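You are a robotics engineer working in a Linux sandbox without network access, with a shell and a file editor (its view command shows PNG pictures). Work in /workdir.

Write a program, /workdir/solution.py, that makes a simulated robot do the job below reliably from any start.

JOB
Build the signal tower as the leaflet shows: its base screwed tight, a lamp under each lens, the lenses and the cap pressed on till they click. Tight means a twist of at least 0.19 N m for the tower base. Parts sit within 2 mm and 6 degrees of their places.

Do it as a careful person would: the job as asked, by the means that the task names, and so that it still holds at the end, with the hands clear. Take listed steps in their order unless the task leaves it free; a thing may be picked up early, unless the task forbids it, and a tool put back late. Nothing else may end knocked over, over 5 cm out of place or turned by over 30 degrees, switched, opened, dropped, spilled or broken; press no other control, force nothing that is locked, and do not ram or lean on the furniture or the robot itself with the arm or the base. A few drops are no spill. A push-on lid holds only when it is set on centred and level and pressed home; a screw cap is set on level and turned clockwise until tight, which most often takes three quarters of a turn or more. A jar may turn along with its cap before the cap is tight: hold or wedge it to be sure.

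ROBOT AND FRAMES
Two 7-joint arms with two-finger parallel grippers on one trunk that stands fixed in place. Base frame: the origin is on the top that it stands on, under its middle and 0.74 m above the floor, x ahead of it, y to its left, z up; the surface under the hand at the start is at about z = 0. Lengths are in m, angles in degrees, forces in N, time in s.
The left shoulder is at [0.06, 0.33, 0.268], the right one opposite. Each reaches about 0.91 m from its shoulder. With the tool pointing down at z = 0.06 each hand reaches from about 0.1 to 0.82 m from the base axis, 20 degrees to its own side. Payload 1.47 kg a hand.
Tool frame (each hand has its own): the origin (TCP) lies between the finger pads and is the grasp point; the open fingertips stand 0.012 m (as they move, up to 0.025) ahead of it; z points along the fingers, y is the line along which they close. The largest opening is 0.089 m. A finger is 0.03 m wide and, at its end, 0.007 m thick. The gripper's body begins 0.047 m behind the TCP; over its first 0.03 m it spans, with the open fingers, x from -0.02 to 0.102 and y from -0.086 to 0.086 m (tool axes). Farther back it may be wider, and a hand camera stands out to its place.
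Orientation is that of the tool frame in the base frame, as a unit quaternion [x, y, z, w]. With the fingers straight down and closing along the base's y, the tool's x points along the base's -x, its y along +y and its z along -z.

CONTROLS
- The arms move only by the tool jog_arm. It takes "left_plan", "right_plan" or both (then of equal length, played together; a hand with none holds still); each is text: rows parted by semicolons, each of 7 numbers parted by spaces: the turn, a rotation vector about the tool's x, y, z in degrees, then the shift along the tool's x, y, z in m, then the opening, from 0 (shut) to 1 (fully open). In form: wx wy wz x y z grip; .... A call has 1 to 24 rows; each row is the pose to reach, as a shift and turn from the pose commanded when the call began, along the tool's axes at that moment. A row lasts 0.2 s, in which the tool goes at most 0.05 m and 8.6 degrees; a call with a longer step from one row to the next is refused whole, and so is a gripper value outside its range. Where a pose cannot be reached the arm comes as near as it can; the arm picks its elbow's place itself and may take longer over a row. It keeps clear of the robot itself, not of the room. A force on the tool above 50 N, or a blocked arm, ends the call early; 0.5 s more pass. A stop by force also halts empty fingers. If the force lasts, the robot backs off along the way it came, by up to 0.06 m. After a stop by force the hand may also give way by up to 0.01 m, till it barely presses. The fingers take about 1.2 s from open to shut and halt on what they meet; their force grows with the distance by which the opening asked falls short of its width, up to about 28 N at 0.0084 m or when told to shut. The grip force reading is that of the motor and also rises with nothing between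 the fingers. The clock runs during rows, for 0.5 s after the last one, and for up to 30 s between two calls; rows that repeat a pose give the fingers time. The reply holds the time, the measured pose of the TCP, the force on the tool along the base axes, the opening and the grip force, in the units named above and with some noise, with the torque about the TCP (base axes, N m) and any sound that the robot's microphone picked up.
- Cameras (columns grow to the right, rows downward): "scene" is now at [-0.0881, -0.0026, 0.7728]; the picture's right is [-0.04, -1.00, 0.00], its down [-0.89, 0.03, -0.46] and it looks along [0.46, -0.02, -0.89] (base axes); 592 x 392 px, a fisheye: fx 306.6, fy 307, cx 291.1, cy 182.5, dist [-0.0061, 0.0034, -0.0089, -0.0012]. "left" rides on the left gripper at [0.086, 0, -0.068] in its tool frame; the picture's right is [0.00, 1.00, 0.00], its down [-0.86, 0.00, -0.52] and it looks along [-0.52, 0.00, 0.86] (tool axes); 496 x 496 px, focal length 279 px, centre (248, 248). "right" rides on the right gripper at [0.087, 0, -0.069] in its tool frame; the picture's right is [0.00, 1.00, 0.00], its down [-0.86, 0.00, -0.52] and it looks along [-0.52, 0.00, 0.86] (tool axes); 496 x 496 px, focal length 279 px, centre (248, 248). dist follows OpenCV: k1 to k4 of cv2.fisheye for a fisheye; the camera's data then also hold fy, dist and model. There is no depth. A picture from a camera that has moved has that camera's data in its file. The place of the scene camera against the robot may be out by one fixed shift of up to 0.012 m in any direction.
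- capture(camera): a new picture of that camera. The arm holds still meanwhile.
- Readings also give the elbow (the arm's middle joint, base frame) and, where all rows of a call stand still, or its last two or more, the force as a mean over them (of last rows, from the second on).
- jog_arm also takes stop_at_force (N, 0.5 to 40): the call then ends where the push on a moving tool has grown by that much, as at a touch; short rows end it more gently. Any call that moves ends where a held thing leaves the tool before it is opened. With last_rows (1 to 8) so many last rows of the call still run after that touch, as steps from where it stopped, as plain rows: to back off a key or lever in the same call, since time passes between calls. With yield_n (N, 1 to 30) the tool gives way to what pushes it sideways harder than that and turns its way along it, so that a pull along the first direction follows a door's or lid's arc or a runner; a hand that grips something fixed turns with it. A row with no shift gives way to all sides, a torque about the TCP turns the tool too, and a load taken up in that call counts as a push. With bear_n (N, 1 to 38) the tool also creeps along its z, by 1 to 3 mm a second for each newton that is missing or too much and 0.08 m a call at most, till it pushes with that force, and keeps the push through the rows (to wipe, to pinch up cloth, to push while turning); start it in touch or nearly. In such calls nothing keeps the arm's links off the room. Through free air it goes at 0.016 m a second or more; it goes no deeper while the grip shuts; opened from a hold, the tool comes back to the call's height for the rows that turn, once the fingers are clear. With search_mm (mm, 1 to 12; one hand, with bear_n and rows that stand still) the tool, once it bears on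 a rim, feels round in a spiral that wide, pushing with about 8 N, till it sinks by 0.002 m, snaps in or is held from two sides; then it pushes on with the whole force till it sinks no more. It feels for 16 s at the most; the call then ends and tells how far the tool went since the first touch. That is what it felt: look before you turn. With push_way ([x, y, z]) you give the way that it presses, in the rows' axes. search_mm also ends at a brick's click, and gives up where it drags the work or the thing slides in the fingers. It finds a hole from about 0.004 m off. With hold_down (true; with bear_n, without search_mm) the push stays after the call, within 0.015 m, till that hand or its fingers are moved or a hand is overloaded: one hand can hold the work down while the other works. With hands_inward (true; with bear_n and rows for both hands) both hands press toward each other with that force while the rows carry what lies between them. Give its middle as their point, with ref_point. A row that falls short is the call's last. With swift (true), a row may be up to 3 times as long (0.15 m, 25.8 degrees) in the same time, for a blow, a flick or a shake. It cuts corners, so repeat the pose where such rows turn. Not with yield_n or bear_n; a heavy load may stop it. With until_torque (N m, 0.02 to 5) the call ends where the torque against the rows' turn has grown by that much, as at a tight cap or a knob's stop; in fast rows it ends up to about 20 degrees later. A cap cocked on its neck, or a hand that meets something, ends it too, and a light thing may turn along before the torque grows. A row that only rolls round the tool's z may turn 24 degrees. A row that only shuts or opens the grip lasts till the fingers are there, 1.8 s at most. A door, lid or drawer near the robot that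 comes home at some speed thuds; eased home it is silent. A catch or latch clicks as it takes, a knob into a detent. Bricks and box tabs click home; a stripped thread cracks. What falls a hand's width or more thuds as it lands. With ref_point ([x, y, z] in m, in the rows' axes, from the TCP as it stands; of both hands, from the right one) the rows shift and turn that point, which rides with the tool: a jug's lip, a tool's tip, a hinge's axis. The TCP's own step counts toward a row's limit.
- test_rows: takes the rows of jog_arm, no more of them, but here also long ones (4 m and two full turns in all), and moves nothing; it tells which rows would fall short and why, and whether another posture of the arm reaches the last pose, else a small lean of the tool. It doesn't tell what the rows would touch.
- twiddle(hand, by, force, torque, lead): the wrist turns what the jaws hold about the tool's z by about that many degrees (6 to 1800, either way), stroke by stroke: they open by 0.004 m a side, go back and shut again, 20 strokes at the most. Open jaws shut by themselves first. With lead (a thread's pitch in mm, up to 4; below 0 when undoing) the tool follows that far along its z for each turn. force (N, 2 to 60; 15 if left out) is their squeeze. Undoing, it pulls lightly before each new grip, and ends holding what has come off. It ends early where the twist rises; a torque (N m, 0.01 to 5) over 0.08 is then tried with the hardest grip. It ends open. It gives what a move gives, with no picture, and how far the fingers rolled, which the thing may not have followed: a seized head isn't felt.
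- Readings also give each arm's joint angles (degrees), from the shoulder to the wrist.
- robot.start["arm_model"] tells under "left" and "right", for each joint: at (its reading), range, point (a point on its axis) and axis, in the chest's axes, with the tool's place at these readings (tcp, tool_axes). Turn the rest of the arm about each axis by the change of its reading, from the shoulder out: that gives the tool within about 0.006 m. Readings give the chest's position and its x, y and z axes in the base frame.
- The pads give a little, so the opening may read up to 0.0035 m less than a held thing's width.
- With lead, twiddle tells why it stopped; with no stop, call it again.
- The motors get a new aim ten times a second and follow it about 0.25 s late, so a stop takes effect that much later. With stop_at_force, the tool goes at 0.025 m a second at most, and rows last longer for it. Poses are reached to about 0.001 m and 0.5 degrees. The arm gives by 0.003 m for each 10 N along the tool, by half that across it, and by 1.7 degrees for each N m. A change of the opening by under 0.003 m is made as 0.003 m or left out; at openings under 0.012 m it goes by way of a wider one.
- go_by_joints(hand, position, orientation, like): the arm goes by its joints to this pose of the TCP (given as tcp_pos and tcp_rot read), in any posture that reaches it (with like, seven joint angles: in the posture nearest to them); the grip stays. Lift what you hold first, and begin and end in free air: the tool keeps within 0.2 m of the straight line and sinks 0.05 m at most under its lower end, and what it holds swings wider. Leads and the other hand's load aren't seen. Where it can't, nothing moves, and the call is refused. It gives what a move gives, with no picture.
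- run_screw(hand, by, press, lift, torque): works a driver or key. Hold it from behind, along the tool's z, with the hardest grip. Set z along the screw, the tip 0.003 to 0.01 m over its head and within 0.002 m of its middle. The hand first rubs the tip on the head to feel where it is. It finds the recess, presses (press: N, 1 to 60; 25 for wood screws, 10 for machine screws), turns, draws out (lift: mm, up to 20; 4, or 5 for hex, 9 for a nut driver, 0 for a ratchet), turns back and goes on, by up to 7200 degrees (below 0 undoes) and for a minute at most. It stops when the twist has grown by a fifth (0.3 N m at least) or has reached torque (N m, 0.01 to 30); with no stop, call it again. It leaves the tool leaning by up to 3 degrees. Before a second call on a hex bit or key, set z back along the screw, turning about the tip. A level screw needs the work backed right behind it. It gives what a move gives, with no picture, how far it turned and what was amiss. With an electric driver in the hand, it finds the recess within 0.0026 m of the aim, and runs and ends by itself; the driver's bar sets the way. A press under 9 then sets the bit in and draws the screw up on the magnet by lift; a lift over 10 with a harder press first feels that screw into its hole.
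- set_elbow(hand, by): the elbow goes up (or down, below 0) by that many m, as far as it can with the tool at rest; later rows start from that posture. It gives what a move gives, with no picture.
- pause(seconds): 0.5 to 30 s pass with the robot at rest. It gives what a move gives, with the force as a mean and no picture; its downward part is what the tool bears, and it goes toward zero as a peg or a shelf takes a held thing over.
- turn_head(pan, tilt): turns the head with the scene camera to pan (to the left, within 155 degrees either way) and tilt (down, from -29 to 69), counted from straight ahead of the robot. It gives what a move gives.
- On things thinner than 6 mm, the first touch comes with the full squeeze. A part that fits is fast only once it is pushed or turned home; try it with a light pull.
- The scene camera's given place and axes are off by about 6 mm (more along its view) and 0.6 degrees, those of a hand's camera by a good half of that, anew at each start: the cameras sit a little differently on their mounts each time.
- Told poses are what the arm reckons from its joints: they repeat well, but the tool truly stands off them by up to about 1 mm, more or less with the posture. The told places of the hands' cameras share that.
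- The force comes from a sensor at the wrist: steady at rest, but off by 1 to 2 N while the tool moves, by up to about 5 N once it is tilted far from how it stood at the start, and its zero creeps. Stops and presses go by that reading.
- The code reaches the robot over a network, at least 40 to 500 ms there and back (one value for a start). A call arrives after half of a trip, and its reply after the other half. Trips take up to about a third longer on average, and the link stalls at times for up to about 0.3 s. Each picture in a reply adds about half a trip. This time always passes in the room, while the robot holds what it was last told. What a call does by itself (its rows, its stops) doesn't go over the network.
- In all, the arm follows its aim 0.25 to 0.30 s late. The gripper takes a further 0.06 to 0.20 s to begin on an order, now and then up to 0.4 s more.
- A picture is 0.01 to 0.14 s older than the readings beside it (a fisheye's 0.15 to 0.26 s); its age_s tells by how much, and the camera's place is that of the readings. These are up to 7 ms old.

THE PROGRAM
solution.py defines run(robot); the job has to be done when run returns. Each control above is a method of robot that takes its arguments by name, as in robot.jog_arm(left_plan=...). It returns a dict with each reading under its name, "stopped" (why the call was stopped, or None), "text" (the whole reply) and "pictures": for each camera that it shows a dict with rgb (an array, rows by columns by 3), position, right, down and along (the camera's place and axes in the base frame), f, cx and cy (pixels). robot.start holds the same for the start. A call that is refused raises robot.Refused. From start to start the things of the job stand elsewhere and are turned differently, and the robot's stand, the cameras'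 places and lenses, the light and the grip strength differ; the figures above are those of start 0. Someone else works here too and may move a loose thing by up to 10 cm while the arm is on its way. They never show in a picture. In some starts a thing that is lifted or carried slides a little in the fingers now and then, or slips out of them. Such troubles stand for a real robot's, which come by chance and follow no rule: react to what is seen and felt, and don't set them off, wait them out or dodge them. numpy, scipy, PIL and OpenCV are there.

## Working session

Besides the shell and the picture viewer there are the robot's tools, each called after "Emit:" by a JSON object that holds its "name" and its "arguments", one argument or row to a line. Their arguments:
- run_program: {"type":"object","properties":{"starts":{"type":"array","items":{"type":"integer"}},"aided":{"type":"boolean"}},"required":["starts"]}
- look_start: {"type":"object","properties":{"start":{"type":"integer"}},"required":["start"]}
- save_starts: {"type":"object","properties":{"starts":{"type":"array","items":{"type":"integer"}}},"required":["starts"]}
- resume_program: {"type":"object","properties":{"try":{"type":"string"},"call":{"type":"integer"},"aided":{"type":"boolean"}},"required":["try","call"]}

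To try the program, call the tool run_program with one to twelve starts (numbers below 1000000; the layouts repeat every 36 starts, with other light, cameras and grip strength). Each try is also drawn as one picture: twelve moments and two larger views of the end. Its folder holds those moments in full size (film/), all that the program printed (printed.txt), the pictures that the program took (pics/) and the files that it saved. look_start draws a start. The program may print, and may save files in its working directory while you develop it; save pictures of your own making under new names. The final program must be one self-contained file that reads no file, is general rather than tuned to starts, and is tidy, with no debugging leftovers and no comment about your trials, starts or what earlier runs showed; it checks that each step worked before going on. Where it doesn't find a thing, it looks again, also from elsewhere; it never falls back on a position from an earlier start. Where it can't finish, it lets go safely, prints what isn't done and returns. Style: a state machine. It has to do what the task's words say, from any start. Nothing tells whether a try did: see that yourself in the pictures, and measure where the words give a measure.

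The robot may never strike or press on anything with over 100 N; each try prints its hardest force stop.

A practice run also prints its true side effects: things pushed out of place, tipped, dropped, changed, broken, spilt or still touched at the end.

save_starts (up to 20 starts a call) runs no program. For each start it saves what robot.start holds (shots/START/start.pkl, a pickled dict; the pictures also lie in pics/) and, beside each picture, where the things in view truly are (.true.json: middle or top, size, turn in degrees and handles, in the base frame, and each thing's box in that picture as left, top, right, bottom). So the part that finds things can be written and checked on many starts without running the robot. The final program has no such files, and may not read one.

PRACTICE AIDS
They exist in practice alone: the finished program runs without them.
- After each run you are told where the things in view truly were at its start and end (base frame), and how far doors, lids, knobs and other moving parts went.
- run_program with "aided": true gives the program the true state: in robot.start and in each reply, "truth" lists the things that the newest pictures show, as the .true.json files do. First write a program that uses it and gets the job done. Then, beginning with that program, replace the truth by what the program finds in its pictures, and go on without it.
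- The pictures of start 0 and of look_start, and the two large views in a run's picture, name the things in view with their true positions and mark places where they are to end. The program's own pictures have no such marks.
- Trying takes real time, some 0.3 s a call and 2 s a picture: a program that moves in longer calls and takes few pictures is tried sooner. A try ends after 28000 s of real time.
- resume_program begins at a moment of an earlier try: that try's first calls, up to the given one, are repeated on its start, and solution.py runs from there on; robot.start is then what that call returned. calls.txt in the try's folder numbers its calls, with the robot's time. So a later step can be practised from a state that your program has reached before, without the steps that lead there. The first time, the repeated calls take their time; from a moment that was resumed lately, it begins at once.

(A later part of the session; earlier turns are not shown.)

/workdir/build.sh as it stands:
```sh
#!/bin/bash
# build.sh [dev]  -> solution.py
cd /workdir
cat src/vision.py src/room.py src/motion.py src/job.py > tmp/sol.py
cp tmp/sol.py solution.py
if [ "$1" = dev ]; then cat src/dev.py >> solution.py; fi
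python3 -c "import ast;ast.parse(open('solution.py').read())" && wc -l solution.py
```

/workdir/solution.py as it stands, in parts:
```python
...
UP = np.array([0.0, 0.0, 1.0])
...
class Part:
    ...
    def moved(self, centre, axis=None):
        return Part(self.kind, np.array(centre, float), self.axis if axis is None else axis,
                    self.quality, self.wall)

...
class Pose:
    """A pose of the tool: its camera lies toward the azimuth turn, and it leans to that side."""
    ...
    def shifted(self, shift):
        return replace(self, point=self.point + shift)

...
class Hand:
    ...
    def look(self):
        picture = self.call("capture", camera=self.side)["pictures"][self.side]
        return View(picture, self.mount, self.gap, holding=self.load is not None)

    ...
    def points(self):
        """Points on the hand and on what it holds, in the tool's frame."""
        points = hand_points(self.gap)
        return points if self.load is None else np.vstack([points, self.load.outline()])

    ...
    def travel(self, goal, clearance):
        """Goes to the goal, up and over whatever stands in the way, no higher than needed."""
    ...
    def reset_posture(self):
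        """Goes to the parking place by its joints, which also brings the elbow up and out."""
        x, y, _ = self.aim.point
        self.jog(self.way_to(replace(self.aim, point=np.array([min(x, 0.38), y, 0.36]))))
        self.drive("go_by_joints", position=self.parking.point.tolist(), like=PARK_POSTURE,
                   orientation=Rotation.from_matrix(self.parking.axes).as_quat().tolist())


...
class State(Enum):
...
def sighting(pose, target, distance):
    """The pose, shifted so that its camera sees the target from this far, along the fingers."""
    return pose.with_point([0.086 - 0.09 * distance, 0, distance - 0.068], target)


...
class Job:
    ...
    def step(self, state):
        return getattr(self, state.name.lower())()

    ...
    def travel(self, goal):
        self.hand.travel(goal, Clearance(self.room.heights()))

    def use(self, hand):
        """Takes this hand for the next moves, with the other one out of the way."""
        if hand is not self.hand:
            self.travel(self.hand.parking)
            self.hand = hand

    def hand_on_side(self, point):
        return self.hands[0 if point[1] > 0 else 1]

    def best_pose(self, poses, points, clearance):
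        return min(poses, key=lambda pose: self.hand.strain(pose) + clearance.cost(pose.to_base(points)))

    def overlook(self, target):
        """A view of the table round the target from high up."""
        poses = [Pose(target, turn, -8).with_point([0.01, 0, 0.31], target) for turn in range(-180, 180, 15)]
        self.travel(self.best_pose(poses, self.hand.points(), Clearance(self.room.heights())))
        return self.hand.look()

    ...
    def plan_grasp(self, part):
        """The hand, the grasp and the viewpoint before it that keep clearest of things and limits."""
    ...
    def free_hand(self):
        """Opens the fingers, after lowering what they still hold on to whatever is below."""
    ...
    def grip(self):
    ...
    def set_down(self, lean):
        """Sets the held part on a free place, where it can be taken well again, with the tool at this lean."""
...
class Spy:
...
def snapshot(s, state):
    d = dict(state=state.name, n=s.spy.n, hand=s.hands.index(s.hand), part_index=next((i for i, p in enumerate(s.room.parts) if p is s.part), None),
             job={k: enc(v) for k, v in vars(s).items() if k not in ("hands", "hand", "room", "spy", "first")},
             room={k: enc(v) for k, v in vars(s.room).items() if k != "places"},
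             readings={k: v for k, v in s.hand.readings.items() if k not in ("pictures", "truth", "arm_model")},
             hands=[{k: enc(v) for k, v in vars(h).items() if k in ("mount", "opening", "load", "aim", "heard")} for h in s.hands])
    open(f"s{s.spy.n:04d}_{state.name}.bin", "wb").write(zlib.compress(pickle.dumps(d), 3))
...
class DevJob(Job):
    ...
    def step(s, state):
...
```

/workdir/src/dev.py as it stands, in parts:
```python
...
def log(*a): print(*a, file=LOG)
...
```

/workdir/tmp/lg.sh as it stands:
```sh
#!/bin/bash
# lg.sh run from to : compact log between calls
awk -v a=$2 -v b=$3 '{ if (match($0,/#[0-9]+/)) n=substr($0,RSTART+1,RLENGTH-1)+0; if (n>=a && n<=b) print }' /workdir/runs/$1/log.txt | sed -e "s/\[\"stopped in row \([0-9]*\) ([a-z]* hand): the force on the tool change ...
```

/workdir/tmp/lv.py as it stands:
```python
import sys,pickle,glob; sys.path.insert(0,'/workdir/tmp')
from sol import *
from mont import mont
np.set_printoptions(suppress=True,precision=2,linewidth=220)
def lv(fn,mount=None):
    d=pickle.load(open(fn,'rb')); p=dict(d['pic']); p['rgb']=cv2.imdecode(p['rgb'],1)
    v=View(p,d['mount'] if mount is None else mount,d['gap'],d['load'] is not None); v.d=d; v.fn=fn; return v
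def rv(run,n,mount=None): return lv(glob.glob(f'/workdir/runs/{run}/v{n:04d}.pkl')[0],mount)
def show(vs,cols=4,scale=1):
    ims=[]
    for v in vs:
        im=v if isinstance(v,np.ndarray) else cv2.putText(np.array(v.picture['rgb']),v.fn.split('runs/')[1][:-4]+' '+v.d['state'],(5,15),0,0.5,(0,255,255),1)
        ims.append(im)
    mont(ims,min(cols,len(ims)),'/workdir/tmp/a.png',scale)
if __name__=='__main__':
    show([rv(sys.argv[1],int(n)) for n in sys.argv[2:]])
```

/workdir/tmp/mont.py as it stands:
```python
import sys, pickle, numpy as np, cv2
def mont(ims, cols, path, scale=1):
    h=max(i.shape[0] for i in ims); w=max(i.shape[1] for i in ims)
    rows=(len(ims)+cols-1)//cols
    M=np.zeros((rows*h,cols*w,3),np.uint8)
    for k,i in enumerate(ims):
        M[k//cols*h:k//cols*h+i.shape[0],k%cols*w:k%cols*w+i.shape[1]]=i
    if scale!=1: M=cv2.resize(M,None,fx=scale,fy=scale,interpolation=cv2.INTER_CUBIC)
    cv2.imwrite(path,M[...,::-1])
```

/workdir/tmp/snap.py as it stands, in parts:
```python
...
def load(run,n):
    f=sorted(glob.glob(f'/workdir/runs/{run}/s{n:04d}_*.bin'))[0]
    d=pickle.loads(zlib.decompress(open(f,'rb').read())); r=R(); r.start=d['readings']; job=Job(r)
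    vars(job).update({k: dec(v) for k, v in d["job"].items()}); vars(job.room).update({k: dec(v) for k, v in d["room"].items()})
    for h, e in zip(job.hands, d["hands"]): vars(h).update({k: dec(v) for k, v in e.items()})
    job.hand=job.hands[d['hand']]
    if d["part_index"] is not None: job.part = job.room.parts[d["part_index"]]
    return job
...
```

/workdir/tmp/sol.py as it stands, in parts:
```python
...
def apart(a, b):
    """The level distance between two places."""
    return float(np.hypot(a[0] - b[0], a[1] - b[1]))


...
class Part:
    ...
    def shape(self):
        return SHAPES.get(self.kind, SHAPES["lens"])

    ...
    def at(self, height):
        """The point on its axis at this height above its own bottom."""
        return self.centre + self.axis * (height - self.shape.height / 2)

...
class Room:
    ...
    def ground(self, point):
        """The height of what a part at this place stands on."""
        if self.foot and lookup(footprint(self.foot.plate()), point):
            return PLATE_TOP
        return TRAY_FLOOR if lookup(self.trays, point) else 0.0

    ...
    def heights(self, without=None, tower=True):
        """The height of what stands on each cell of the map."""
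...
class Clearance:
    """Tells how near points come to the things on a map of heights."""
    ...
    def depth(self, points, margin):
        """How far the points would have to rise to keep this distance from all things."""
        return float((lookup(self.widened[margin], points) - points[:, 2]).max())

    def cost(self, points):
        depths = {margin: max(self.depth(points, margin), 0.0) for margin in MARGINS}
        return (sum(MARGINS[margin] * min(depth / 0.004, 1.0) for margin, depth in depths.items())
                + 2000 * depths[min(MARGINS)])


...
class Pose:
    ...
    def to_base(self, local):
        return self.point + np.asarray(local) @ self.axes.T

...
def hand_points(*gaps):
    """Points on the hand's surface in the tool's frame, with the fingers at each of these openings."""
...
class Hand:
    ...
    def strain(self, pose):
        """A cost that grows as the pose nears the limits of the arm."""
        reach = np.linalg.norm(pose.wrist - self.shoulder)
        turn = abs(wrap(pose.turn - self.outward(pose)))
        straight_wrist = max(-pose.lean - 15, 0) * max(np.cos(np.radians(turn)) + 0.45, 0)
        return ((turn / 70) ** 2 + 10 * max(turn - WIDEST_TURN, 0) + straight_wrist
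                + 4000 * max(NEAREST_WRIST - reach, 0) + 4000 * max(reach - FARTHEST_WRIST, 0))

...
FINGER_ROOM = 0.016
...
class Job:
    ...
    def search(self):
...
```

View /workdir/tmp/a.png

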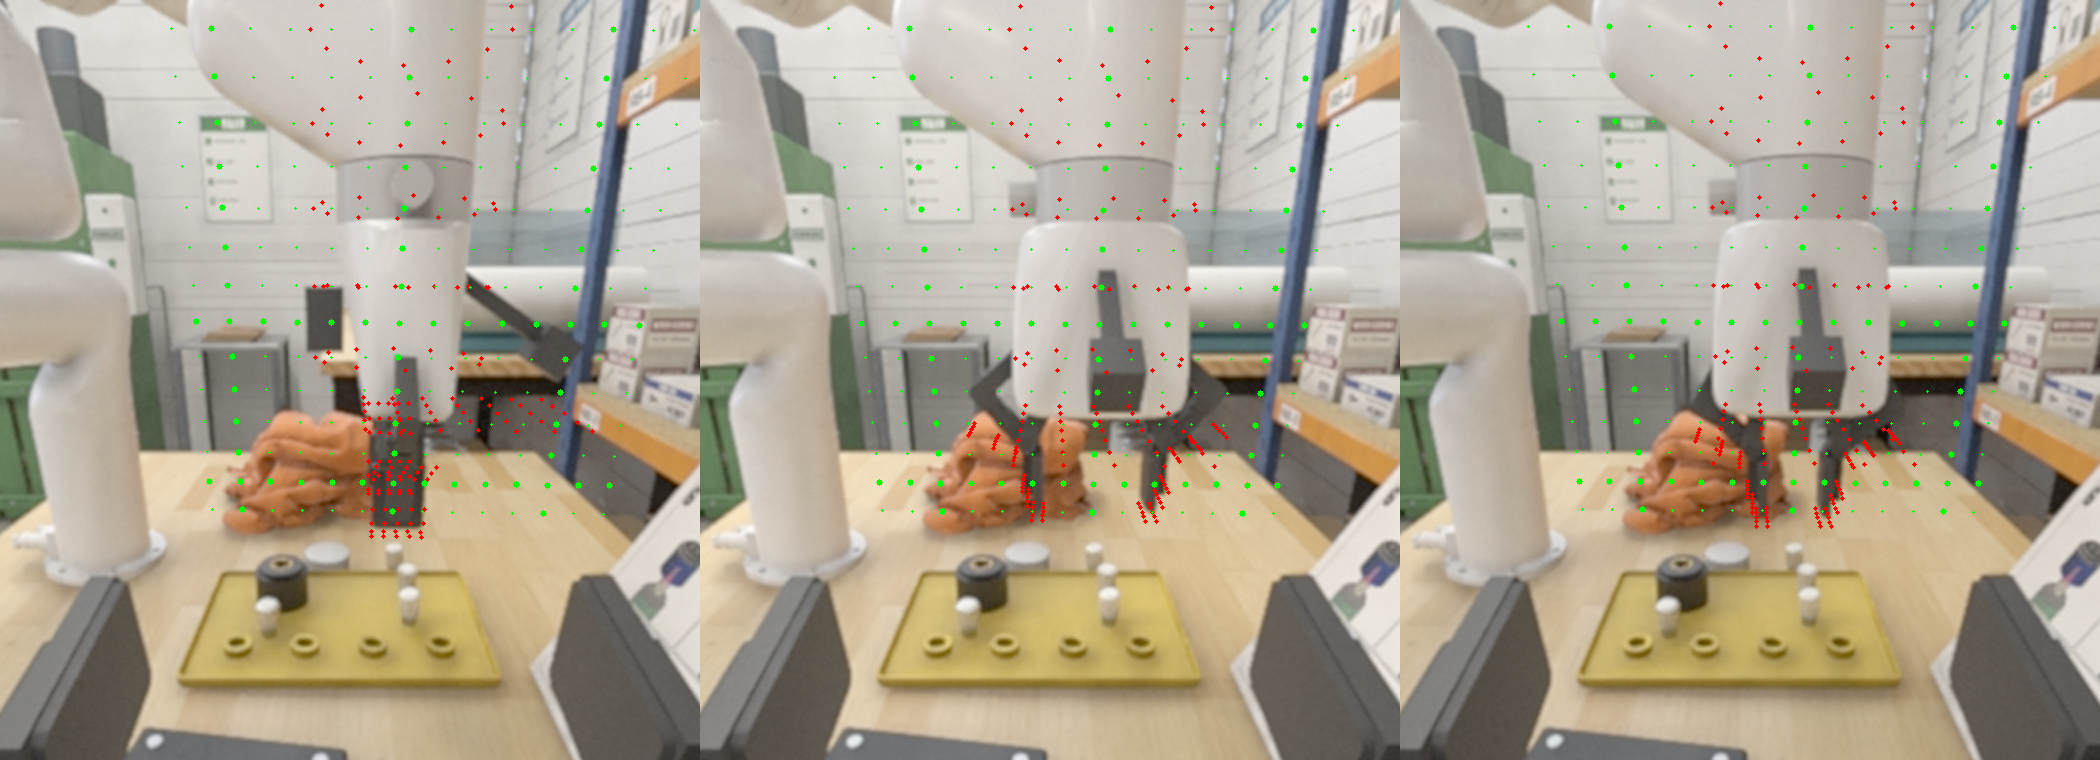

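```bash
cd /workdir/tmp; python3 - <<'E'
s=open('lv.py').read()
s=s.replace("return lv(glob.glob(f'/workdir/runs/{run}/v{n:04d}.pkl')[0],mount)","return lv(min(glob.glob(f'/workdir/runs/{run}/v*.pkl'),key=lambda f:abs(int(f[-8:-4])-n-.1)),mount)")
open('lv.py','w').write(s)
E
python3 - <<'E'
from lv import *
show([rv('038_start7',n) for n in (244,246,255,315,360,371,373,375)],4,0.8)
for n in (244,246,315,360,371,375):
    print(n,[(t['centre'],t['tilt']) for t in rv('038_start7',n).d['truth'] if t['name']=='blue lens'])
E
../tmp/lg.sh 038_start7 276 313 110 | awk 'NR%3==1'
```

```text
244 [([0.208, -0.109, 0.027], 14)]
246 [([0.208, -0.109, 0.027], 14)]
315 [([0.237, -0.12, 0.028], 154)]
360 [([0.237, -0.12, 0.028], 154)]
371 [([0.327, -0.404, 0.025], 88)]
375 [([0.327, -0.404, 0.025], 88)]
 #276 t623 jog l r3 p[214.8 -1.1 166.2] y-90 l-0 F[-0.8 -0.1 8.7] Tz0.03 g0.0 
 #279 t628 jog l r3 p[215.3 -2.3 165.9] y-90 l-1 F[ 0.3 -0.1 15.1] Tz0.01 g0.0 
 #282 t632 jog l r3 p[215.8 -2.8 165.6] y-90 l-1 F[-1. -0.1 19.9] Tz0.00 g0.0 
 #285 t637 jog l r10 p[216.3 -4. 165.9] y-90 l-0 F[-0.7 0. 3. ] Tz0.01 g0.0 [53, -15, 11, 143, 4, 52, -28] 
 #288 t642 jog l r7 {3.0} p[215.6 -0.1 166.1] y-90 l-0 F[-0.4 -0.3 1.3] Tz0.01 g0.0 [53, -16, 11, 144, 4, 52, 
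 #291 t647 jog l r3 p[215.6 -1.1 165.8] y-90 l-0 F[-0.4 -0.5 5.9] Tz0.01 g0.0 
 #294 t651 jog l r3 p[215.8 -1.9 165.5] y-90 l-1 F[-0.7 -0.5 10.4] Tz0.01 g0.0 
 #297 t655 jog l r3 p[216.3 -5.1 164.9] y-90 l-1 F[ 0.2 -1.6 15.9] Tz0.02 g0.0 
 #300 t659 jog l r3 p[217.2 -8.4 163.6] y-90 l-1 F[ 0.5 -4.2 18.1] Tz0.00 g0.0 
 #303 t663 jog l r3 p[218.6 -14.9 161.1] y-90 l-2 F[ 1. -6.5 18.7] Tz0.01 g0.0 
 #306 t667 jog l r3 p[219.7 -20.6 159.2] y-90 l-2 F[ 0. -4.4 22.4] Tz0.01 g0.0 
 #309 t672 jog l r3 p[219.8 -26.3 157.8] y-90 l-2 F[ 0. -5.3 25.5] Tz0.02 g0.0 
 #312 t678 jog l r13 p[220.2 -31.6 156.9] y-90 l-0 F[-0.6 -1.2 3.2] Tz0.01 g0.0 [53, -9, 13, 139, 3, 50, -26] 
```

View /workdir/tmp/a.png

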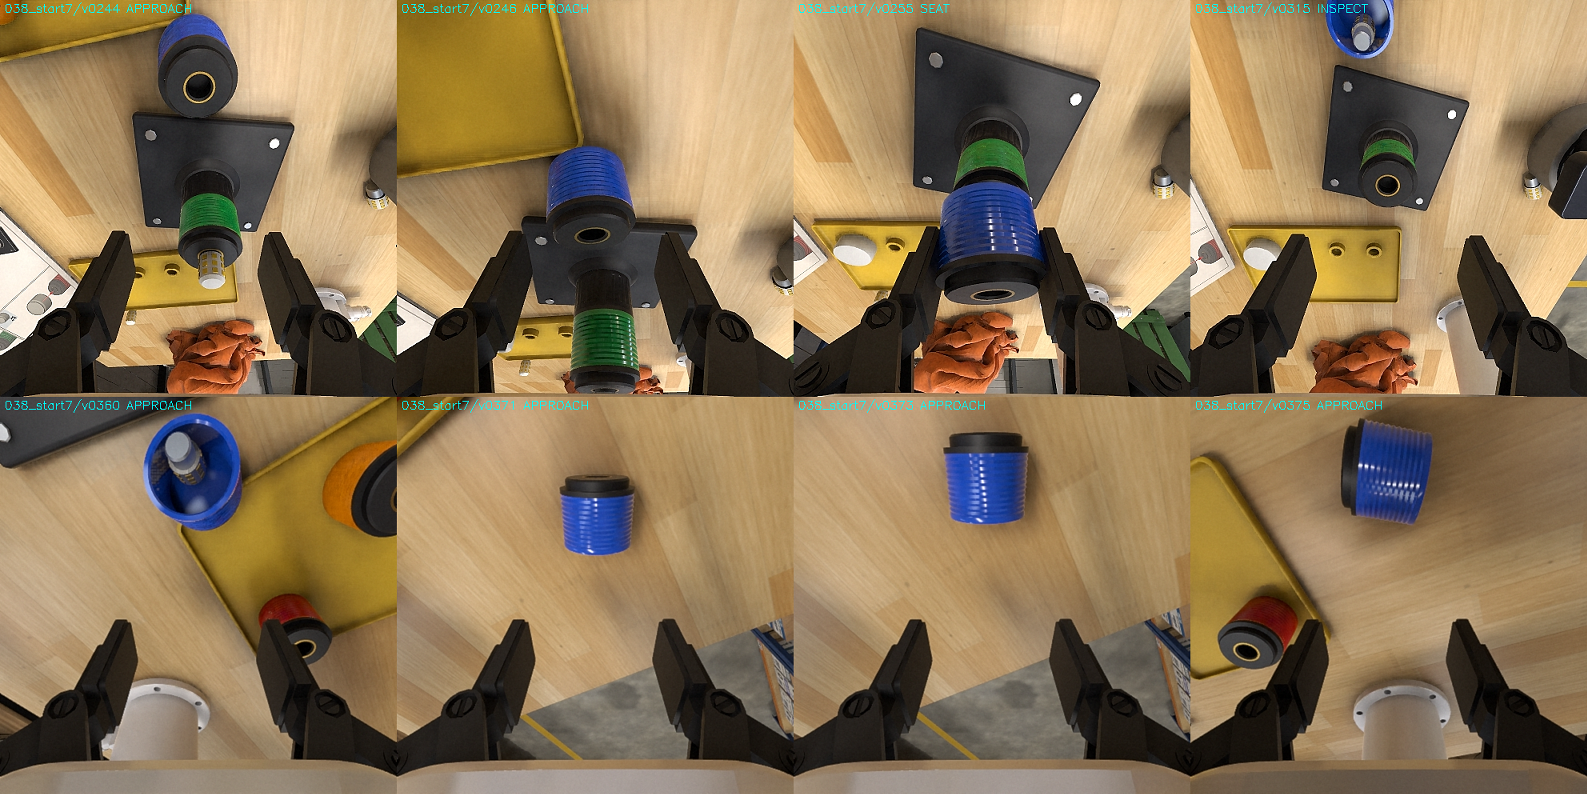

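```bash
cd /workdir/tmp; export OMP_NUM_THREADS=1; python3 - <<'E'
from lv import *
print(rv('038_start7',375).d['truth'][:2])
E
cat > t22.py <<'E'
from lv import *
import snap,os,re
from multiprocessing import Pool
def one(run):
    out=[]
    for f in sorted(glob.glob(f'/workdir/runs/{run}/s*_GRIP.bin')):
        n=int(os.path.basename(f)[1:5]); job=snap.load(run,n); p=job.part; g=job.grasp
        w=2*p.shape.radius; pts=hand_points(w,w+FINGER_ROOM); cl=Clearance(job.room.heights(without=p))
        T=[t for t in rv(run,n).d['truth'] if apart(t['centre'],p.centre)<.015 and abs(t['centre'][2]-p.centre[2])<.02 and 'tray' not in t['name']]
        out.append((run,n,p.kind,bool(p.upright),cl.cost(g.to_base(pts)),cl.depth(g.to_base(pts),.003),job.hand.strain(g),p.at(0)[2]-job.room.ground(p.centre),p.centre[2]-T[0]['centre'][2] if T else np.nan,T[0]['tilt'] if T else -1))
    return out
with Pool(2) as P: R=sum(P.map(one,[os.path.basename(r) for r in sorted(glob.glob('/workdir/runs/03[4-7]_*'))]),[])
pickle.dump(R,open('grips.pkl','wb'))
a=np.array([r[4:] for r in R if r[3]],float); print(len(a))
for i,nm in enumerate(['cost','depth','strain','bottom-ground','z err','tilt']): print(nm,np.nanpercentile(a[:,i]*(1000 if i in(1,3,4) else 1),[0,1,5,25,50,75,95,99,100]))
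for r in R:
    if r[4]>100 or r[6]>30 or (r[3] and (abs(r[7])>.003 or r[9]>2)): print(r[:4],np.array(r[4:])*[1,1000,1,1000,1000,1])
E
python3 t22.py
```

```text
[{'name': 'weighted tower foot', 'centre': [0.216, 0.0, 0.017], 'size': [0.14, 0.14, 0.034], 'yaw': 166.0, 'tilt': 0, 'foot_top_z': [0.0, 0.034]}, {'name': 'plug-in lamp', 'centre': [0.216, 0.0, 0.066], 'size': [0.018, 0.018, 0.032], 'yaw': -143.0, 'tilt': 0, 'foot_top_z': [0.05, 0.082]}]
380
cost [   0.      0.      0.      0.      8.   2091.91 2101.04 2110.2  2122.88]
depth [-17.69 -16.83 -16.25  -6.99  -2.07 981.95 986.52 991.1  997.44]
strain [0.   0.   0.   0.   0.13 0.47 1.11 2.65 3.04]
bottom-ground [-3.18 -1.34 -0.91 -0.43 -0.13  0.21  0.93  1.73  2.36]
z err [-1.87 -1.22 -0.88 -0.43 -0.13  0.2   0.87  1.55  2.36]
tilt [-1.  0.  0.  0.  0.  0.  0.  0.  0.]
('034_start2', 42, 'base', True) [2097.91  984.95    0.24   -0.47   -0.47    0.  ]
('034_start2', 80, 'lamp', True) [2087.66  979.83    0.6     0.17    0.17    0.  ]
('034_start2', 106, 'green', True) [2093.21  982.6     0.04   -0.6    -0.6     0.  ]
('034_start2', 146, 'lamp', True) [2087.81  979.91    0.34    0.09    0.09    0.  ]
('034_start2', 178, 'blue', True) [1893.62  882.81    0.04    0.09    0.09    0.  ]
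('034_start2', 218, 'lamp', True) [2094.85  983.43    0.      0.57    0.57    0.  ]
('034_start2', 243, 'orange', True) [2091.9   981.95    0.33    0.05    0.05    0.  ]
('034_start2', 284, 'lamp', False) [1979.2  925.6    2.6    9.    -0.    90. ]
('034_start2', 335, 'red', True) [2091.59  981.8     0.      0.2     0.2     0.  ]
('034_start2', 377, 'cap', True) [2107.15  989.58    1.11   -0.58   -0.58    0.  ]
('034_start22', 42, 'base', True) [2034.5   953.25    0.1    -1.05   -1.05    0.  ]
('034_start22', 76, 'lamp', True) [2088.92  980.46    0.03   -0.46   -0.46    0.  ]
('034_start22', 108, 'green', True) [2093.36  982.68    0.1    -0.68   -0.68    0.  ]
('034_start22', 151, 'lamp', True) [2091.87  981.94    0.21    0.55    0.55    0.  ]
('034_start22', 177, 'blue', True) [2100.24  986.12    1.03   -0.12   -0.12    0.  ]
('034_start22', 218, 'lamp', True) [2088.    980.      0.11   -0.     -0.      0.  ]
('034_start22', 244, 'orange', True) [2091.45  981.72    0.32    0.28    0.28    0.  ]
('034_start22', 286, 'lamp', False) [1979.2   925.6     1.34    9.     -0.     90.  ]
('034_start22', 336, 'red', True) [2097.47  984.74    0.     -0.25   -0.25    0.  ]
('034_start22', 378, 'cap', True) [2109.74  990.87    1.1    -1.87   -1.87    0.  ]
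('034_start32', 42, 'base', True) [2090.56  981.28    0.19    0.72    0.72    0.  ]
('034_start32', 78, 'lamp', True) [2087.06  979.53    0.5     0.47    0.47    0.  ]
('034_start32', 104, 'green', True) [2092.26  982.13    0.26   -0.13   -0.13    0.  ]
('034_start32', 144, 'lamp', True) [2086.84  979.42    0.07    0.58    0.58    0.  ]
('034_start32', 170, 'blue', True) [2092.1   982.05    0.3    -0.05   -0.05    0.  ]
('034_start32', 216, 'lamp', True) [2097.47  984.74    0.27   -0.49   -0.49    0.  ]
('034_start32', 242, 'orange', True) [2091.98  981.99    0.02    0.01    0.01    0.  ]
('034_start32', 282, 'lamp', False) [1979.2   925.6     2.79    9.     -0.     90.  ]
('034_start32', 331, 'red', True) [2099.85  985.92    0.64    0.08    0.08    0.  ]
('034_start32', 373, 'cap', True) [2103.67  987.84    1.09    1.16    1.16    0.  ]
('034_start35', 42, 'base', True) [2062.92  967.46    0.05    0.45    0.45    0.  ]
('034_start35', 77, 'lamp', True) [2086.14  979.07    0.02    0.93    0.93    0.  ]
('034_start35', 103, 'green', True) [2101.17  986.58    0.38   -0.58   -0.58    0.  ]
('034_start35', 143, 'lamp', True) [2086.98  979.49    0.01    0.51    0.51    0.  ]
('034_start35', 168, 'blue', True) [2098.1   985.05    0.3    -0.57   -0.57    0.  ]
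('034_start35', 208, 'lamp', True) [2087.78  979.89    0.11    0.11    0.11    0.  ]
('034_start35', 235, 'orange', True) [2092.98  982.49    0.     -0.49   -0.49    0.  ]
('034_start35', 276, 'lamp', False) [1979.2   925.6     1.21    9.     -0.     90.  ]
('034_start35', 326, 'red', True) [2098.2   985.1     0.     -0.62   -0.62    0.  ]
('034_start35', 366, 'cap', True) [2107.61  989.81    0.     -0.81   -0.81    0.  ]
('034_start4', 42, 'base', True) [2087.01  979.51    0.11   -0.13   -0.13    0.  ]
('034_start4', 75, 'lamp', True) [2090.04  981.02    0.31   -1.02   -1.02    0.  ]
('034_start4', 107, 'green', True) [2091.88  981.94    0.13    0.06    0.06    0.  ]
('034_start4', 147, 'lamp', True) [2088.57  980.28    0.     -0.28   -0.28    0.  ]
('034_start4', 179, 'blue', True) [2096.61  984.31    1.33    0.18    0.18    0.  ]
('034_start4', 219, 'lamp', True) [2095.95  983.98    0.     -0.78   -0.78    0.  ]
('034_start4', 245, 'orange', True) [2091.81  981.91    0.      0.09    0.09    0.  ]
('034_start4', 289, 'lamp', False) [1979.2   925.6     1.79    9.     -0.     90.  ]
('034_start4', 344, 'red', True) [2096.72  984.36    0.      0.12    0.12    0.  ]
('034_start4', 385, 'cap', True) [2116.52  994.26    2.9    -0.26   -0.26    0.  ]
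('034_start8', 43, 'base', True) [2092.02  982.01    0.77    0.07    0.07    0.  ]
('034_start8', 82, 'lamp', True) [2092.7   982.35    0.      0.13    0.13    0.  ]
('034_start8', 114, 'green', True) [2092.23  982.11    1.37   -0.11   -0.11    0.  ]
('034_start8', 154, 'lamp', True) [2089.12  980.56    0.24   -0.56   -0.56    0.  ]
('034_start8', 186, 'blue', True) [1895.06  883.53    0.39   -0.63   -0.63    0.  ]
('034_start8', 229, 'lamp', True) [2089.11  980.55    0.41   -0.55   -0.55    0.  ]
('034_start8', 260, 'orange', True) [2092.68  982.34    0.     -0.34   -0.34    0.  ]
('034_start8', 301, 'lamp', True) [2097.44  984.72    0.     -0.72   -0.72    0.  ]
('034_start8', 329, 'red', True) [2092.64  982.32    0.     -0.32   -0.32    0.  ]
('034_start8', 372, 'cap', True) [2106.75  989.38    0.94   -0.38   -0.38    0.  ]
('035_start36', 42, 'base', True) [2092.71  982.36    0.7    -0.36   -0.36    0.  ]
('035_start36', 78, 'lamp', True) [2087.91  979.96    0.      0.04    0.04    0.  ]
('035_start36', 104, 'green', True) [2093.7   982.85    0.28   -0.33   -0.33    0.  ]
('035_start36', 145, 'lamp', True) [2089.53  980.77    0.     -0.77   -0.77    0.  ]
('035_start36', 171, 'blue', True) [2096.8   984.4     0.91    0.09    0.09    0.  ]
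('035_start36', 213, 'lamp', True) [2086.1   979.05    0.24    0.95    0.95    0.  ]
('035_start36', 239, 'orange', True) [2092.18  982.09    0.     -0.09   -0.09    0.  ]
('035_start36', 281, 'lamp', True) [2087.34  979.67    0.27    0.33    0.33    0.  ]
('035_start36', 307, 'red', True) [2096.76  984.38    0.      0.1     0.1     0.  ]
('035_start36', 349, 'cap', True) [2104.02  988.01    0.03    0.99   -1.01    0.  ]
('035_start39', 42, 'base', True) [2093.42  982.71    0.87   -0.71   -0.71    0.  ]
('035_start39', 86, 'lamp', True) [2088.29  980.15    0.38   -0.15   -0.15    0.  ]
('035_start39', 118, 'green', True) [2019.99  945.99    3.04   -0.33   -0.33    0.  ]
('035_start39', 160, 'lamp', True) [2088.57  980.29    0.68   -0.29   -0.29    0.  ]
('035_start39', 192, 'blue', True) [2093.18  982.59    0.35   -0.59   -0.59    0.  ]
('035_start39', 236, 'lamp', True) [2093.19  982.59    0.     -2.59    1.41    0.  ]
('035_start39', 262, 'orange', True) [2092.08  982.04    0.     -0.04   -0.04    0.  ]
('035_start39', 305, 'lamp', False) [2116.    994.      0.19    9.     -0.     90.  ]
('035_start39', 342, 'red', True) [2097.57  984.78    0.     -0.3    -0.3     0.  ]
('035_start39', 384, 'cap', True) [2108.1   990.05    0.79   -1.11   -1.11    0.  ]
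('035_start41', 48, 'base', True) [2096.44  984.22    0.34    0.26    0.26    0.  ]
('035_start41', 88, 'lamp', True) [2089.07  980.54    0.04   -0.54   -0.54    0.  ]
('035_start41', 114, 'green', True) [2092.45  982.22    0.01   -0.22   -0.22    0.  ]
('035_start41', 156, 'lamp', True) [2088.4   980.2     0.77   -0.2    -0.2     0.  ]
('035_start41', 182, 'blue', True) [2092.41  982.2     0.59   -0.2    -0.2     0.  ]
('035_start41', 224, 'lamp', True) [2087.41  979.7     0.      0.3     0.3     0.  ]
('035_start41', 293, 'lamp', True) [2094.4   983.2     0.81   -0.72   -0.72    0.  ]
('035_start41', 319, 'red', True) [2097.72  984.86    0.01   -0.37   -0.37    0.  ]
('035_start41', 361, 'cap', True) [2098.98  985.49    0.89   -0.17   -0.17    0.  ]
('035_start42', 42, 'base', True) [2091.92  981.96    0.5     0.04    0.04    0.  ]
('035_start42', 80, 'lamp', True) [2086.58  979.29    0.      0.71    0.71    0.  ]
('035_start42', 112, 'green', True) [2099.44  985.72    0.38    0.28    0.28    0.  ]
('035_start42', 154, 'lamp', True) [2089.01  980.5     0.14   -0.5    -0.5     0.  ]
('035_start42', 186, 'blue', True) [2093.49  982.74    0.96   -0.74   -0.74    0.  ]
('035_start42', 227, 'lamp', True) [2087.3   979.65    0.17    0.35    0.35    0.  ]
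('035_start42', 260, 'orange', True) [2091.22  981.61    0.      0.39    0.39    0.  ]
('035_start42', 302, 'lamp', True) [2091.28  981.64    0.63    2.36    2.36    0.  ]
('035_start42', 333, 'red', True) [2092.63  982.32    0.36   -0.32   -0.32    0.  ]
('035_start42', 375, 'cap', True) [2106.57  989.29    1.2    -0.29   -0.29    0.  ]
('035_start43', 42, 'base', True) [2067.76  969.88    0.15   -0.01   -0.01    0.  ]
('035_start43', 85, 'lamp', True) [2089.26  980.63    0.27   -0.63   -0.63    0.  ]
('035_start43', 124, 'green', True) [2018.98  945.49    2.67    0.18    0.18    0.  ]
('035_start43', 166, 'lamp', True) [2088.42  980.21    0.     -0.21   -0.21    0.  ]
('035_start43', 192, 'blue', True) [2091.21  981.6     0.      0.4     0.4     0.  ]
('035_start43', 233, 'lamp', True) [2086.87  979.44    1.14    0.56    0.56    0.  ]
('035_start43', 259, 'orange', True) [2092.02  982.01    0.     -0.01   -0.01    0.  ]
('035_start43', 301, 'lamp', True) [2094.35  983.18    0.     -3.18    0.82    0.  ]
('035_start43', 326, 'red', True) [2096.16  984.08    0.      0.4     0.4     0.  ]
('035_start43', 370, 'cap', True) [2102.19  987.1     0.14    1.9    -0.1     0.  ]
('035_start45', 42, 'base', True) [2065.76  968.88    0.01   -0.97   -0.97    0.  ]
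('035_start45', 77, 'lamp', True) [2090.41  981.2     0.58   -1.2    -1.2     0.  ]
('035_start45', 109, 'green', True) [2091.38  981.69    0.02    0.31    0.31    0.  ]
('035_start45', 151, 'lamp', True) [2088.68  980.34    0.73   -0.34   -0.34    0.  ]
('035_start45', 177, 'blue', True) [2092.8   982.4     0.35   -0.4    -0.4     0.  ]
('035_start45', 219, 'lamp', True) [2089.16  980.58    0.21   -0.58   -0.58    0.  ]
('035_start45', 251, 'orange', True) [2100.58  986.29    0.28   -0.29   -0.29    0.  ]
('035_start45', 302, 'lamp', True) [2097.5   984.75    0.9    -0.75   -0.75    0.  ]
('035_start45', 337, 'red', True) [2097.77  984.88    0.22   -0.4    -0.4     0.  ]
('035_start45', 380, 'cap', True) [2108.01  990.      0.38   -1.     -1.      0.  ]
('035_start46', 44, 'base', True) [2102.67  987.33    0.02    0.26    0.26    0.  ]
('035_start46', 81, 'lamp', True) [2092.7   982.35    0.14    0.14    0.14    0.  ]
('035_start46', 112, 'green', True) [2099.47  985.74    0.01    0.51    0.51    0.  ]
('035_start46', 154, 'lamp', True) [2091.58  981.79    0.27    0.69    0.69    0.  ]
('035_start46', 181, 'blue', True) [2091.99  981.99    0.42    0.01    0.01    0.  ]
('035_start46', 223, 'lamp', True) [2086.36  979.18    0.45    0.82    0.82    0.  ]
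('035_start46', 256, 'orange', True) [2100.47  986.24    0.95   -0.24   -0.24    0.  ]
('035_start46', 298, 'lamp', True) [2086.65  979.33    0.      0.67    0.67    0.  ]
('035_start46', 330, 'red', True) [2091.94  981.97    0.      0.03    0.03    0.  ]
('035_start46', 380, 'cap', True) [2111.91  991.96    0.78   -0.47   -0.47    0.  ]
('035_start47', 42, 'base', True) [2091.95  981.97    0.5     0.03    0.03    0.  ]
('035_start47', 81, 'lamp', True) [2089.34  980.67    0.43   -0.67   -0.67    0.  ]
('035_start47', 113, 'green', True) [2092.48  982.24    0.51   -0.24   -0.24    0.  ]
('035_start47', 154, 'lamp', True) [2088.8   980.4     1.35   -0.4    -0.4     0.  ]
('035_start47', 186, 'blue', True) [2097.65  984.82    0.     -0.34   -0.34    0.  ]
('035_start47', 227, 'lamp', True) [2089.03  980.52    0.     -0.52   -0.52    0.  ]
('035_start47', 253, 'orange', True) [2092.22  982.11    0.01   -0.11   -0.11    0.  ]
('035_start47', 295, 'lamp', True) [2088.56  980.28    0.43   -0.28   -0.28    0.  ]
('035_start47', 321, 'red', True) [2100.56  986.28    1.07   -0.28   -0.28    0.  ]
('035_start47', 362, 'cap', True) [2122.88  997.44    0.     -0.2    -0.2     0.  ]
('035_start48', 48, 'base', True) [2091.66  981.83    1.2     0.17    0.17    0.  ]
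('035_start48', 92, 'lamp', True) [2089.12  980.56    0.     -0.56   -0.56    0.  ]
('035_start48', 124, 'green', True) [2092.29  982.15    0.     -0.15   -0.15    0.  ]
('035_start48', 165, 'lamp', True) [2086.02  979.01    0.25    0.99    0.99    0.  ]
('035_start48', 197, 'blue', True) [2096.56  984.28    2.55    0.2     0.2     0.  ]
('035_start48', 239, 'lamp', True) [2089.95  980.97    0.     -0.97   -0.97    0.  ]
('035_start48', 265, 'orange', True) [2100.2   986.1     0.58   -0.1    -0.1     0.  ]
('035_start48', 308, 'lamp', True) [2089.02  980.51    0.     -0.51   -0.51    0.  ]
('035_start48', 342, 'red', True) [2097.36  984.68    0.     -0.2    -0.2     0.  ]
('035_start48', 384, 'cap', True) [2113.47  992.73    1.02    0.27    0.27    0.  ]
('035_start50', 42, 'base', True) [2029.29  950.65    0.61    0.43    0.43    0.  ]
('035_start50', 61, 'base', True) [2031.53  951.77    0.12    0.44    0.44    0.  ]
('035_start50', 96, 'lamp', True) [2088.71  980.35    0.     -0.35   -0.35    0.  ]
('035_start50', 127, 'green', True) [2091.13  981.57    0.42    0.43    0.43    0.  ]
('035_start50', 169, 'lamp', True) [2089.04  980.52    0.25   -0.52   -0.52    0.  ]
('035_start50', 195, 'blue', True) [2092.36  982.18    0.48   -0.18   -0.18    0.  ]
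('035_start50', 237, 'lamp', True) [2088.02  980.01    0.     -0.01   -0.01    0.  ]
('035_start50', 269, 'orange', True) [2091.42  981.71    0.33    0.29    0.29    0.  ]
('035_start50', 311, 'lamp', True) [2091.79  981.89    0.01    2.11    2.11    0.  ]
('035_start50', 336, 'red', True) [2098.89  985.45    0.34    0.55    0.55    0.  ]
('035_start50', 378, 'cap', True) [2108.11  990.05    1.09   -1.05   -1.05    0.  ]
('035_start51', 42, 'base', True) [2097.85  984.92    0.     -0.44   -0.44    0.  ]
('035_start51', 77, 'lamp', True) [2087.79  979.89    0.08    0.11    0.11    0.  ]
('035_start51', 103, 'green', True) [2092.08  982.04    0.     -0.04   -0.04    0.  ]
('035_start51', 145, 'lamp', True) [2090.11  981.05    0.59   -1.05   -1.05    0.  ]
('035_start51', 171, 'blue', True) [2098.4   985.2     0.     -0.72   -0.72    0.  ]
('035_start51', 214, 'lamp', True) [2089.02  980.51    0.5    -0.51   -0.51    0.  ]
('035_start51', 240, 'orange', True) [2101.03  986.52    0.91   -0.52   -0.52    0.  ]
('035_start51', 281, 'lamp', True) [2097.18  984.59    0.12   -0.59   -0.59    0.  ]
('035_start51', 308, 'red', True) [2100.46  986.23    0.47   -0.23   -0.23    0.  ]
('035_start51', 349, 'cap', True) [2105.39  988.7     0.77    0.3     0.3     0.  ]
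('035_start52', 42, 'base', True) [2097.35  984.67    0.     -0.19   -0.19    0.  ]
('035_start52', 76, 'lamp', True) [2087.36  979.68    0.18    0.32    0.32    0.  ]
('035_start52', 107, 'green', True) [1894.79  883.39    0.07   -0.49   -0.49    0.  ]
('035_start52', 148, 'lamp', True) [2089.66  980.83    0.65   -0.83   -0.83    0.  ]
('035_start52', 180, 'blue', True) [2092.36  982.18    0.03   -0.18   -0.18    0.  ]
('035_start52', 222, 'lamp', True) [2088.88  980.44    0.52   -0.44   -0.44    0.  ]
('035_start52', 254, 'orange', True) [2092.75  982.38    0.     -0.38   -0.38    0.  ]
('035_start52', 296, 'lamp', True) [2088.49  980.25    0.42   -0.25   -0.25    0.  ]
('035_start52', 328, 'red', True) [2096.6   984.3     0.      0.18    0.18    0.  ]
('035_start52', 370, 'cap', True) [2106.19  989.1     0.3    -0.1    -0.1     0.  ]
```

```bash
cd /workdir; tmp/lg.sh 038_start5 340 360 260 | cut -c1-330; cd tmp; python3 - <<'E'
import re,glob,numpy as np
# lateral drift and touch height in presses, and drift in seats, of the normal runs
D=[];S=[]
for f in sorted(glob.glob('/workdir/runs/03[4-7]_*/log.txt')):
    for blk in open(f).read().split('== ')[1:]:
        kind=blk.split()[0]
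        if kind not in('PRESS','SEAT'): continue
        rows=[(l,np.array(re.search(r' p\[([^\]]*)\]',l).group(1).split(),float),np.array(re.search(r' F\[([^\]]*)\]',l).group(1).split(),float)) for l in blk.split('\n') if ' jog ' in l and ' p[' in l]
        i=[k for k,r in enumerate(rows) if 'stop_at_force' in r[0]]
        if not i: continue
        seq=rows[i[0]:(i[1]-2 if len(i)>1 else -2)]
        if not seq: continue
        dr=max(np.hypot(*(r[1]-seq[0][1])[:2]) for r in seq)
        name=blk.split()[1]
        if kind=='PRESS':
            t=[r[1][2] for r in seq if r[2][2]>4]
            top={'green':98,'blue':136,'orange':174,'red':212,'cap':226}[name]
            D.append((dr,(t[0] if t else np.nan)-24.5-top,name=='cap',f[14:25]))
        else: S.append((dr,name,len(i),max(r[2][2] for r in seq),f[14:25]))
a=np.array([d[:3] for d in D],float)
for c in (0,1): print('press cap' if c else 'press lens',(a[:,2]==c).sum(),'drift',np.nanpercentile(a[a[:,2]==c,0],[50,90,99,100]).round(1),'touch above seated',np.nanpercentile(a[a[:,2]==c,1],[0,10,50,90,99,100]).round(1))
for nm in (('base',),('lamp',),('green','blue','orange','red'),('cap',)):
    s=[x for x in S if x[1] in nm]; print(nm,len(s),'drift',np.percentile([x[0] for x in s],[50,90,99,100]).round(1),'pecks>1',sum(x[2]>1 for x in s),'force>4',sum(x[3]>4 for x in s))
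print([ (round(x[0],1),)+x[1:] for x in S if x[0]>2.3 or (x[1] not in('base','lamp') and x[3]>4)])
E
```

```text
 #340 look right
 parts [('red', [233, -269, 26], 'U', 0.97), ('cap', [405, 313, 10], 'U', 0.93), ('orange', [140, 70, 22], 'I', 1.49), ('lamp', [249, 19, 9], 'L48', 0.86)]
== CHOOSE orange #340
== APPROACH orange #340
 #341 t769 jog r r15 p[ 299.1 -400.1 340. ] y0 l-0 F[-0.6 -0.1 0.3] Tz0.00 g75.6 [26, -52, -24, 135, -19, 94, 8] 
 #342 t774 jog l r18 p[103.3 135. 105.1] y-60 l-0 F[-0.1 0.5 0.2] Tz-0.01 g66.4 [55, -57, 29, 177, 28, 59, -3] 
 #343 look left
 #344 t780 jog l r21 p[144.2 67.5 80.1] y-60 l30 F[0. 0.5 0.4] Tz0.00 g66.4 [39, 2, 30, 141, 4, 66, 7] 
 part orange [139.7 73.4 22. ] [-0. -0. -1.] -> GRIP
== GRIP orange #344
 #345 t782 jog l r3 p[144.4 66.4 80. ] y-60 l30 F[0.2 0.7 0.3] Tz0.02 g66.4 
 #346 t786 jog l r16 {5} p[143.8 67. 34.3] y-60 l30 F[0.2 0.8 0.1] Tz0.02 g66.4 [40, 11, 29, 142, -1, 59, 10] 
 #347 t788 jog l r1 p[143.8 67. 34.5] y-60 l30 F[0.3 0.6 0.4] Tz0.02 g50.0 
 #348 t789 jog l r3 p[144.2 66.5 54.4] y-60 l30 F[ 0.1 0.6 -0.3] Tz0.01 g50.0 
== TURN_OVER orange #348
 #349 t796 jog l r24 p[ 113.5 -116.6 338.6] y8 l-47 F[ 0.2 0.6 -0.3] Tz-0.04 g50.0 [2, -29, 86, 106, -18, 81, 99] 
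 #350 t800 jog l r12 p[ 112.9 -123.5 133.4] y11 l-50 F[ 0.1 0.2 -0.8] Tz-0.01 g50.0 [-70, -20, 173, 115, -44, 75, 138] ["left hand out of reach, approached as far as the arm can: row 6 (row 6: the arm would meet the robot's body; short by 0.041 m and 1.0 degre
 #351 t801 jog l r5 p[ 113. -123.9 133.9] y11 l-50 F[ 0.1 0.1 -0.8] Tz0.00 g50.0 ["left hand out of reach, approached as far as the arm can: row 1 (row 1: the arm would meet the robot's body; short by 0.029 m and 4.0 degrees)"]
 #352 t802 jog l r5 p[ 113. -123.8 133.9] y11 l-50 F[-0.1 0.2 -0.9] Tz-0.02 g50.0 ["left hand out of reach, approached as far as the arm can: row 1 (row 1: the arm would meet the robot's body; short by 0.029 m and 4.0 degrees)"]
!! TROUBLE the left arm fell short
== RECOVER orange #352
== PUT_DOWN orange #352
 #353 t803 jog l r3 p[ 113. -123.8 133.9] y11 l-50 F[ 0.1 0.1 -0.8] Tz0.00 g50.0 
 #354 t805 jog l r4 p[ 113. -124.1 168.8] y11 l-50 F[-0.1 0. -0.7] Tz0.01 g50.0 
 #355 t811 jog l r24 p[ 126.9 -123.3 53.6] y-20 l30 F[0.3 0.7 0.1] Tz0.01 g50.0 [-84, -30, 152, 111, 39, 69, 26] 
 #356 t812 jog l r2 p[ 126.9 -123.2 53.5] y-20 l30 F[0.4 0.7 0.1] Tz0.02 g50.0 
 #357 t816 jog l r20 {3.0} p[ 127.1 -122.6 34.1] y-20 l30 F[-0.1 0.9 1.1] Tz0.00 g50.0 [-81, -33, 150, 111, 42, 69, 24] [stop15]
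 #358 t818 jog l r1 p[ 127.1 -122.6 34. ] y-20 l30 F[0. 0.7 0.5] Tz0.02 g65.9 
 #359 t819 jog l r4 p[ 126.5 -122.7 80.4] y-20 l30 F[0.2 0.9 0. ] Tz0.02 g65.9 
== INSPECT orange #359
 #360 t823 jog l r14 p[342.2 -16. 231.1] y-20 l0 F[0. 0.6 0.2] Tz-0.01 g74.8 [-80, 6, 133, 121, -5, 64, 34] 
press lens 151 drift [0.9 1.3 1.6 1.6] touch above seated [0.7 1.  1.4 1.8 2.1 2.4]
press cap 36 drift [0.9 1.3 1.6 1.7] touch above seated [0.9 1.3 1.7 2.  2.4 2.4]
('base',) 38 drift [0.1 1.2 2.3 2.5] pecks>1 0 force>4 38
('lamp',) 86 drift [0.9 1.7 2.4 2.6] pecks>1 0 force>4 86
('green', 'blue', 'orange', 'red') 151 drift [0.1 0.3 1.4 2. ] pecks>1 2 force>4 2
('cap',) 36 drift [0.1 0.1 0.4 0.6] pecks>1 0 force>4 0
[(np.float64(2.5), 'base', 1, np.float64(8.4), '035_start42'), (np.float64(2.3), 'lamp', 1, np.float64(9.1), '035_start46'), (np.float64(2.6), 'lamp', 1, np.float64(9.2), '036_start47'), (np.float64(2.0), 'orange', 1, np.float64(4.9), '037_start70'), (np.float64(1.5), 'red', 1, np.float64(4.7), '037_start70')]
```

```bash
cd /workdir && ./build.sh dev && cat >> solution.py <<'E'

def run(robot):
    spy = Spy(robot); job = spy.job = DevJob(spy); job.spy = spy
    for st in (State.PREPARE, State.SURVEY, State.CALIBRATE): job.step(st)
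    rng = np.random.default_rng(int(robot.start["left_tcp_pos"][0] * 1e5))
    spy.state = "STAGE"; made = []
    def take(part, turn=None):
        fake = part if turn is not None else part.moved(part.centre, -UP)
        hand, grasp, _ = job.plan_grasp(fake if turn is None else part.moved(part.centre, -part.axis))
        job.use(hand); hand.opening = 0.066
        job.hand.travel(grasp.shifted(0.05 * UP), Clearance(job.room.heights(without=part)))
        job.part, job.grasp = part, grasp
        job.grip(); job.set_down(grasp.lean - 90 if grasp.lean else 0)
        return job.room.parts[-1]
    for k, part in enumerate([p for p in job.room.parts if p.kind != "lamp" and p.upright]):
        try:
            part = take(part)
            if rng.random() < 0.5 or part.kind == "cap": part = take(part, 1)
            made.append(part)
        except Trouble as e:
            print(part.kind, e); job.free_hand(); job.hand.reset_posture()
    print([(p.kind, np.round(p.centre * 1000), np.round(p.axis, 2).tolist()) for p in made])
    pickle.dump([(p.kind, p.centre, p.axis) for p in made], open("made.pkl", "wb"))
    snapshot(job, State.SEARCH); spy.state = "SEARCH"
    for p in made:
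        job.use(job.hand_on_side(p.centre)); hand = job.hand; hand.opening = 0.066
        try:
            job.overlook(p.centre * [1, 1, 0] + rng.normal(0, 0.06, 3) * [1, 1, 0])
            for d in (0.13, 0.16, 0.2):
                poses = [sighting(Pose(p.centre, t), p.top, d) for t in rng.uniform(-180, 180, 4)]
                job.travel(job.best_pose(poses, hand.points(), Clearance(job.room.heights()))); hand.look()
        except Trouble as e:
            print(e); hand.reset_posture()
E
```

```text
1794 solution.py
```

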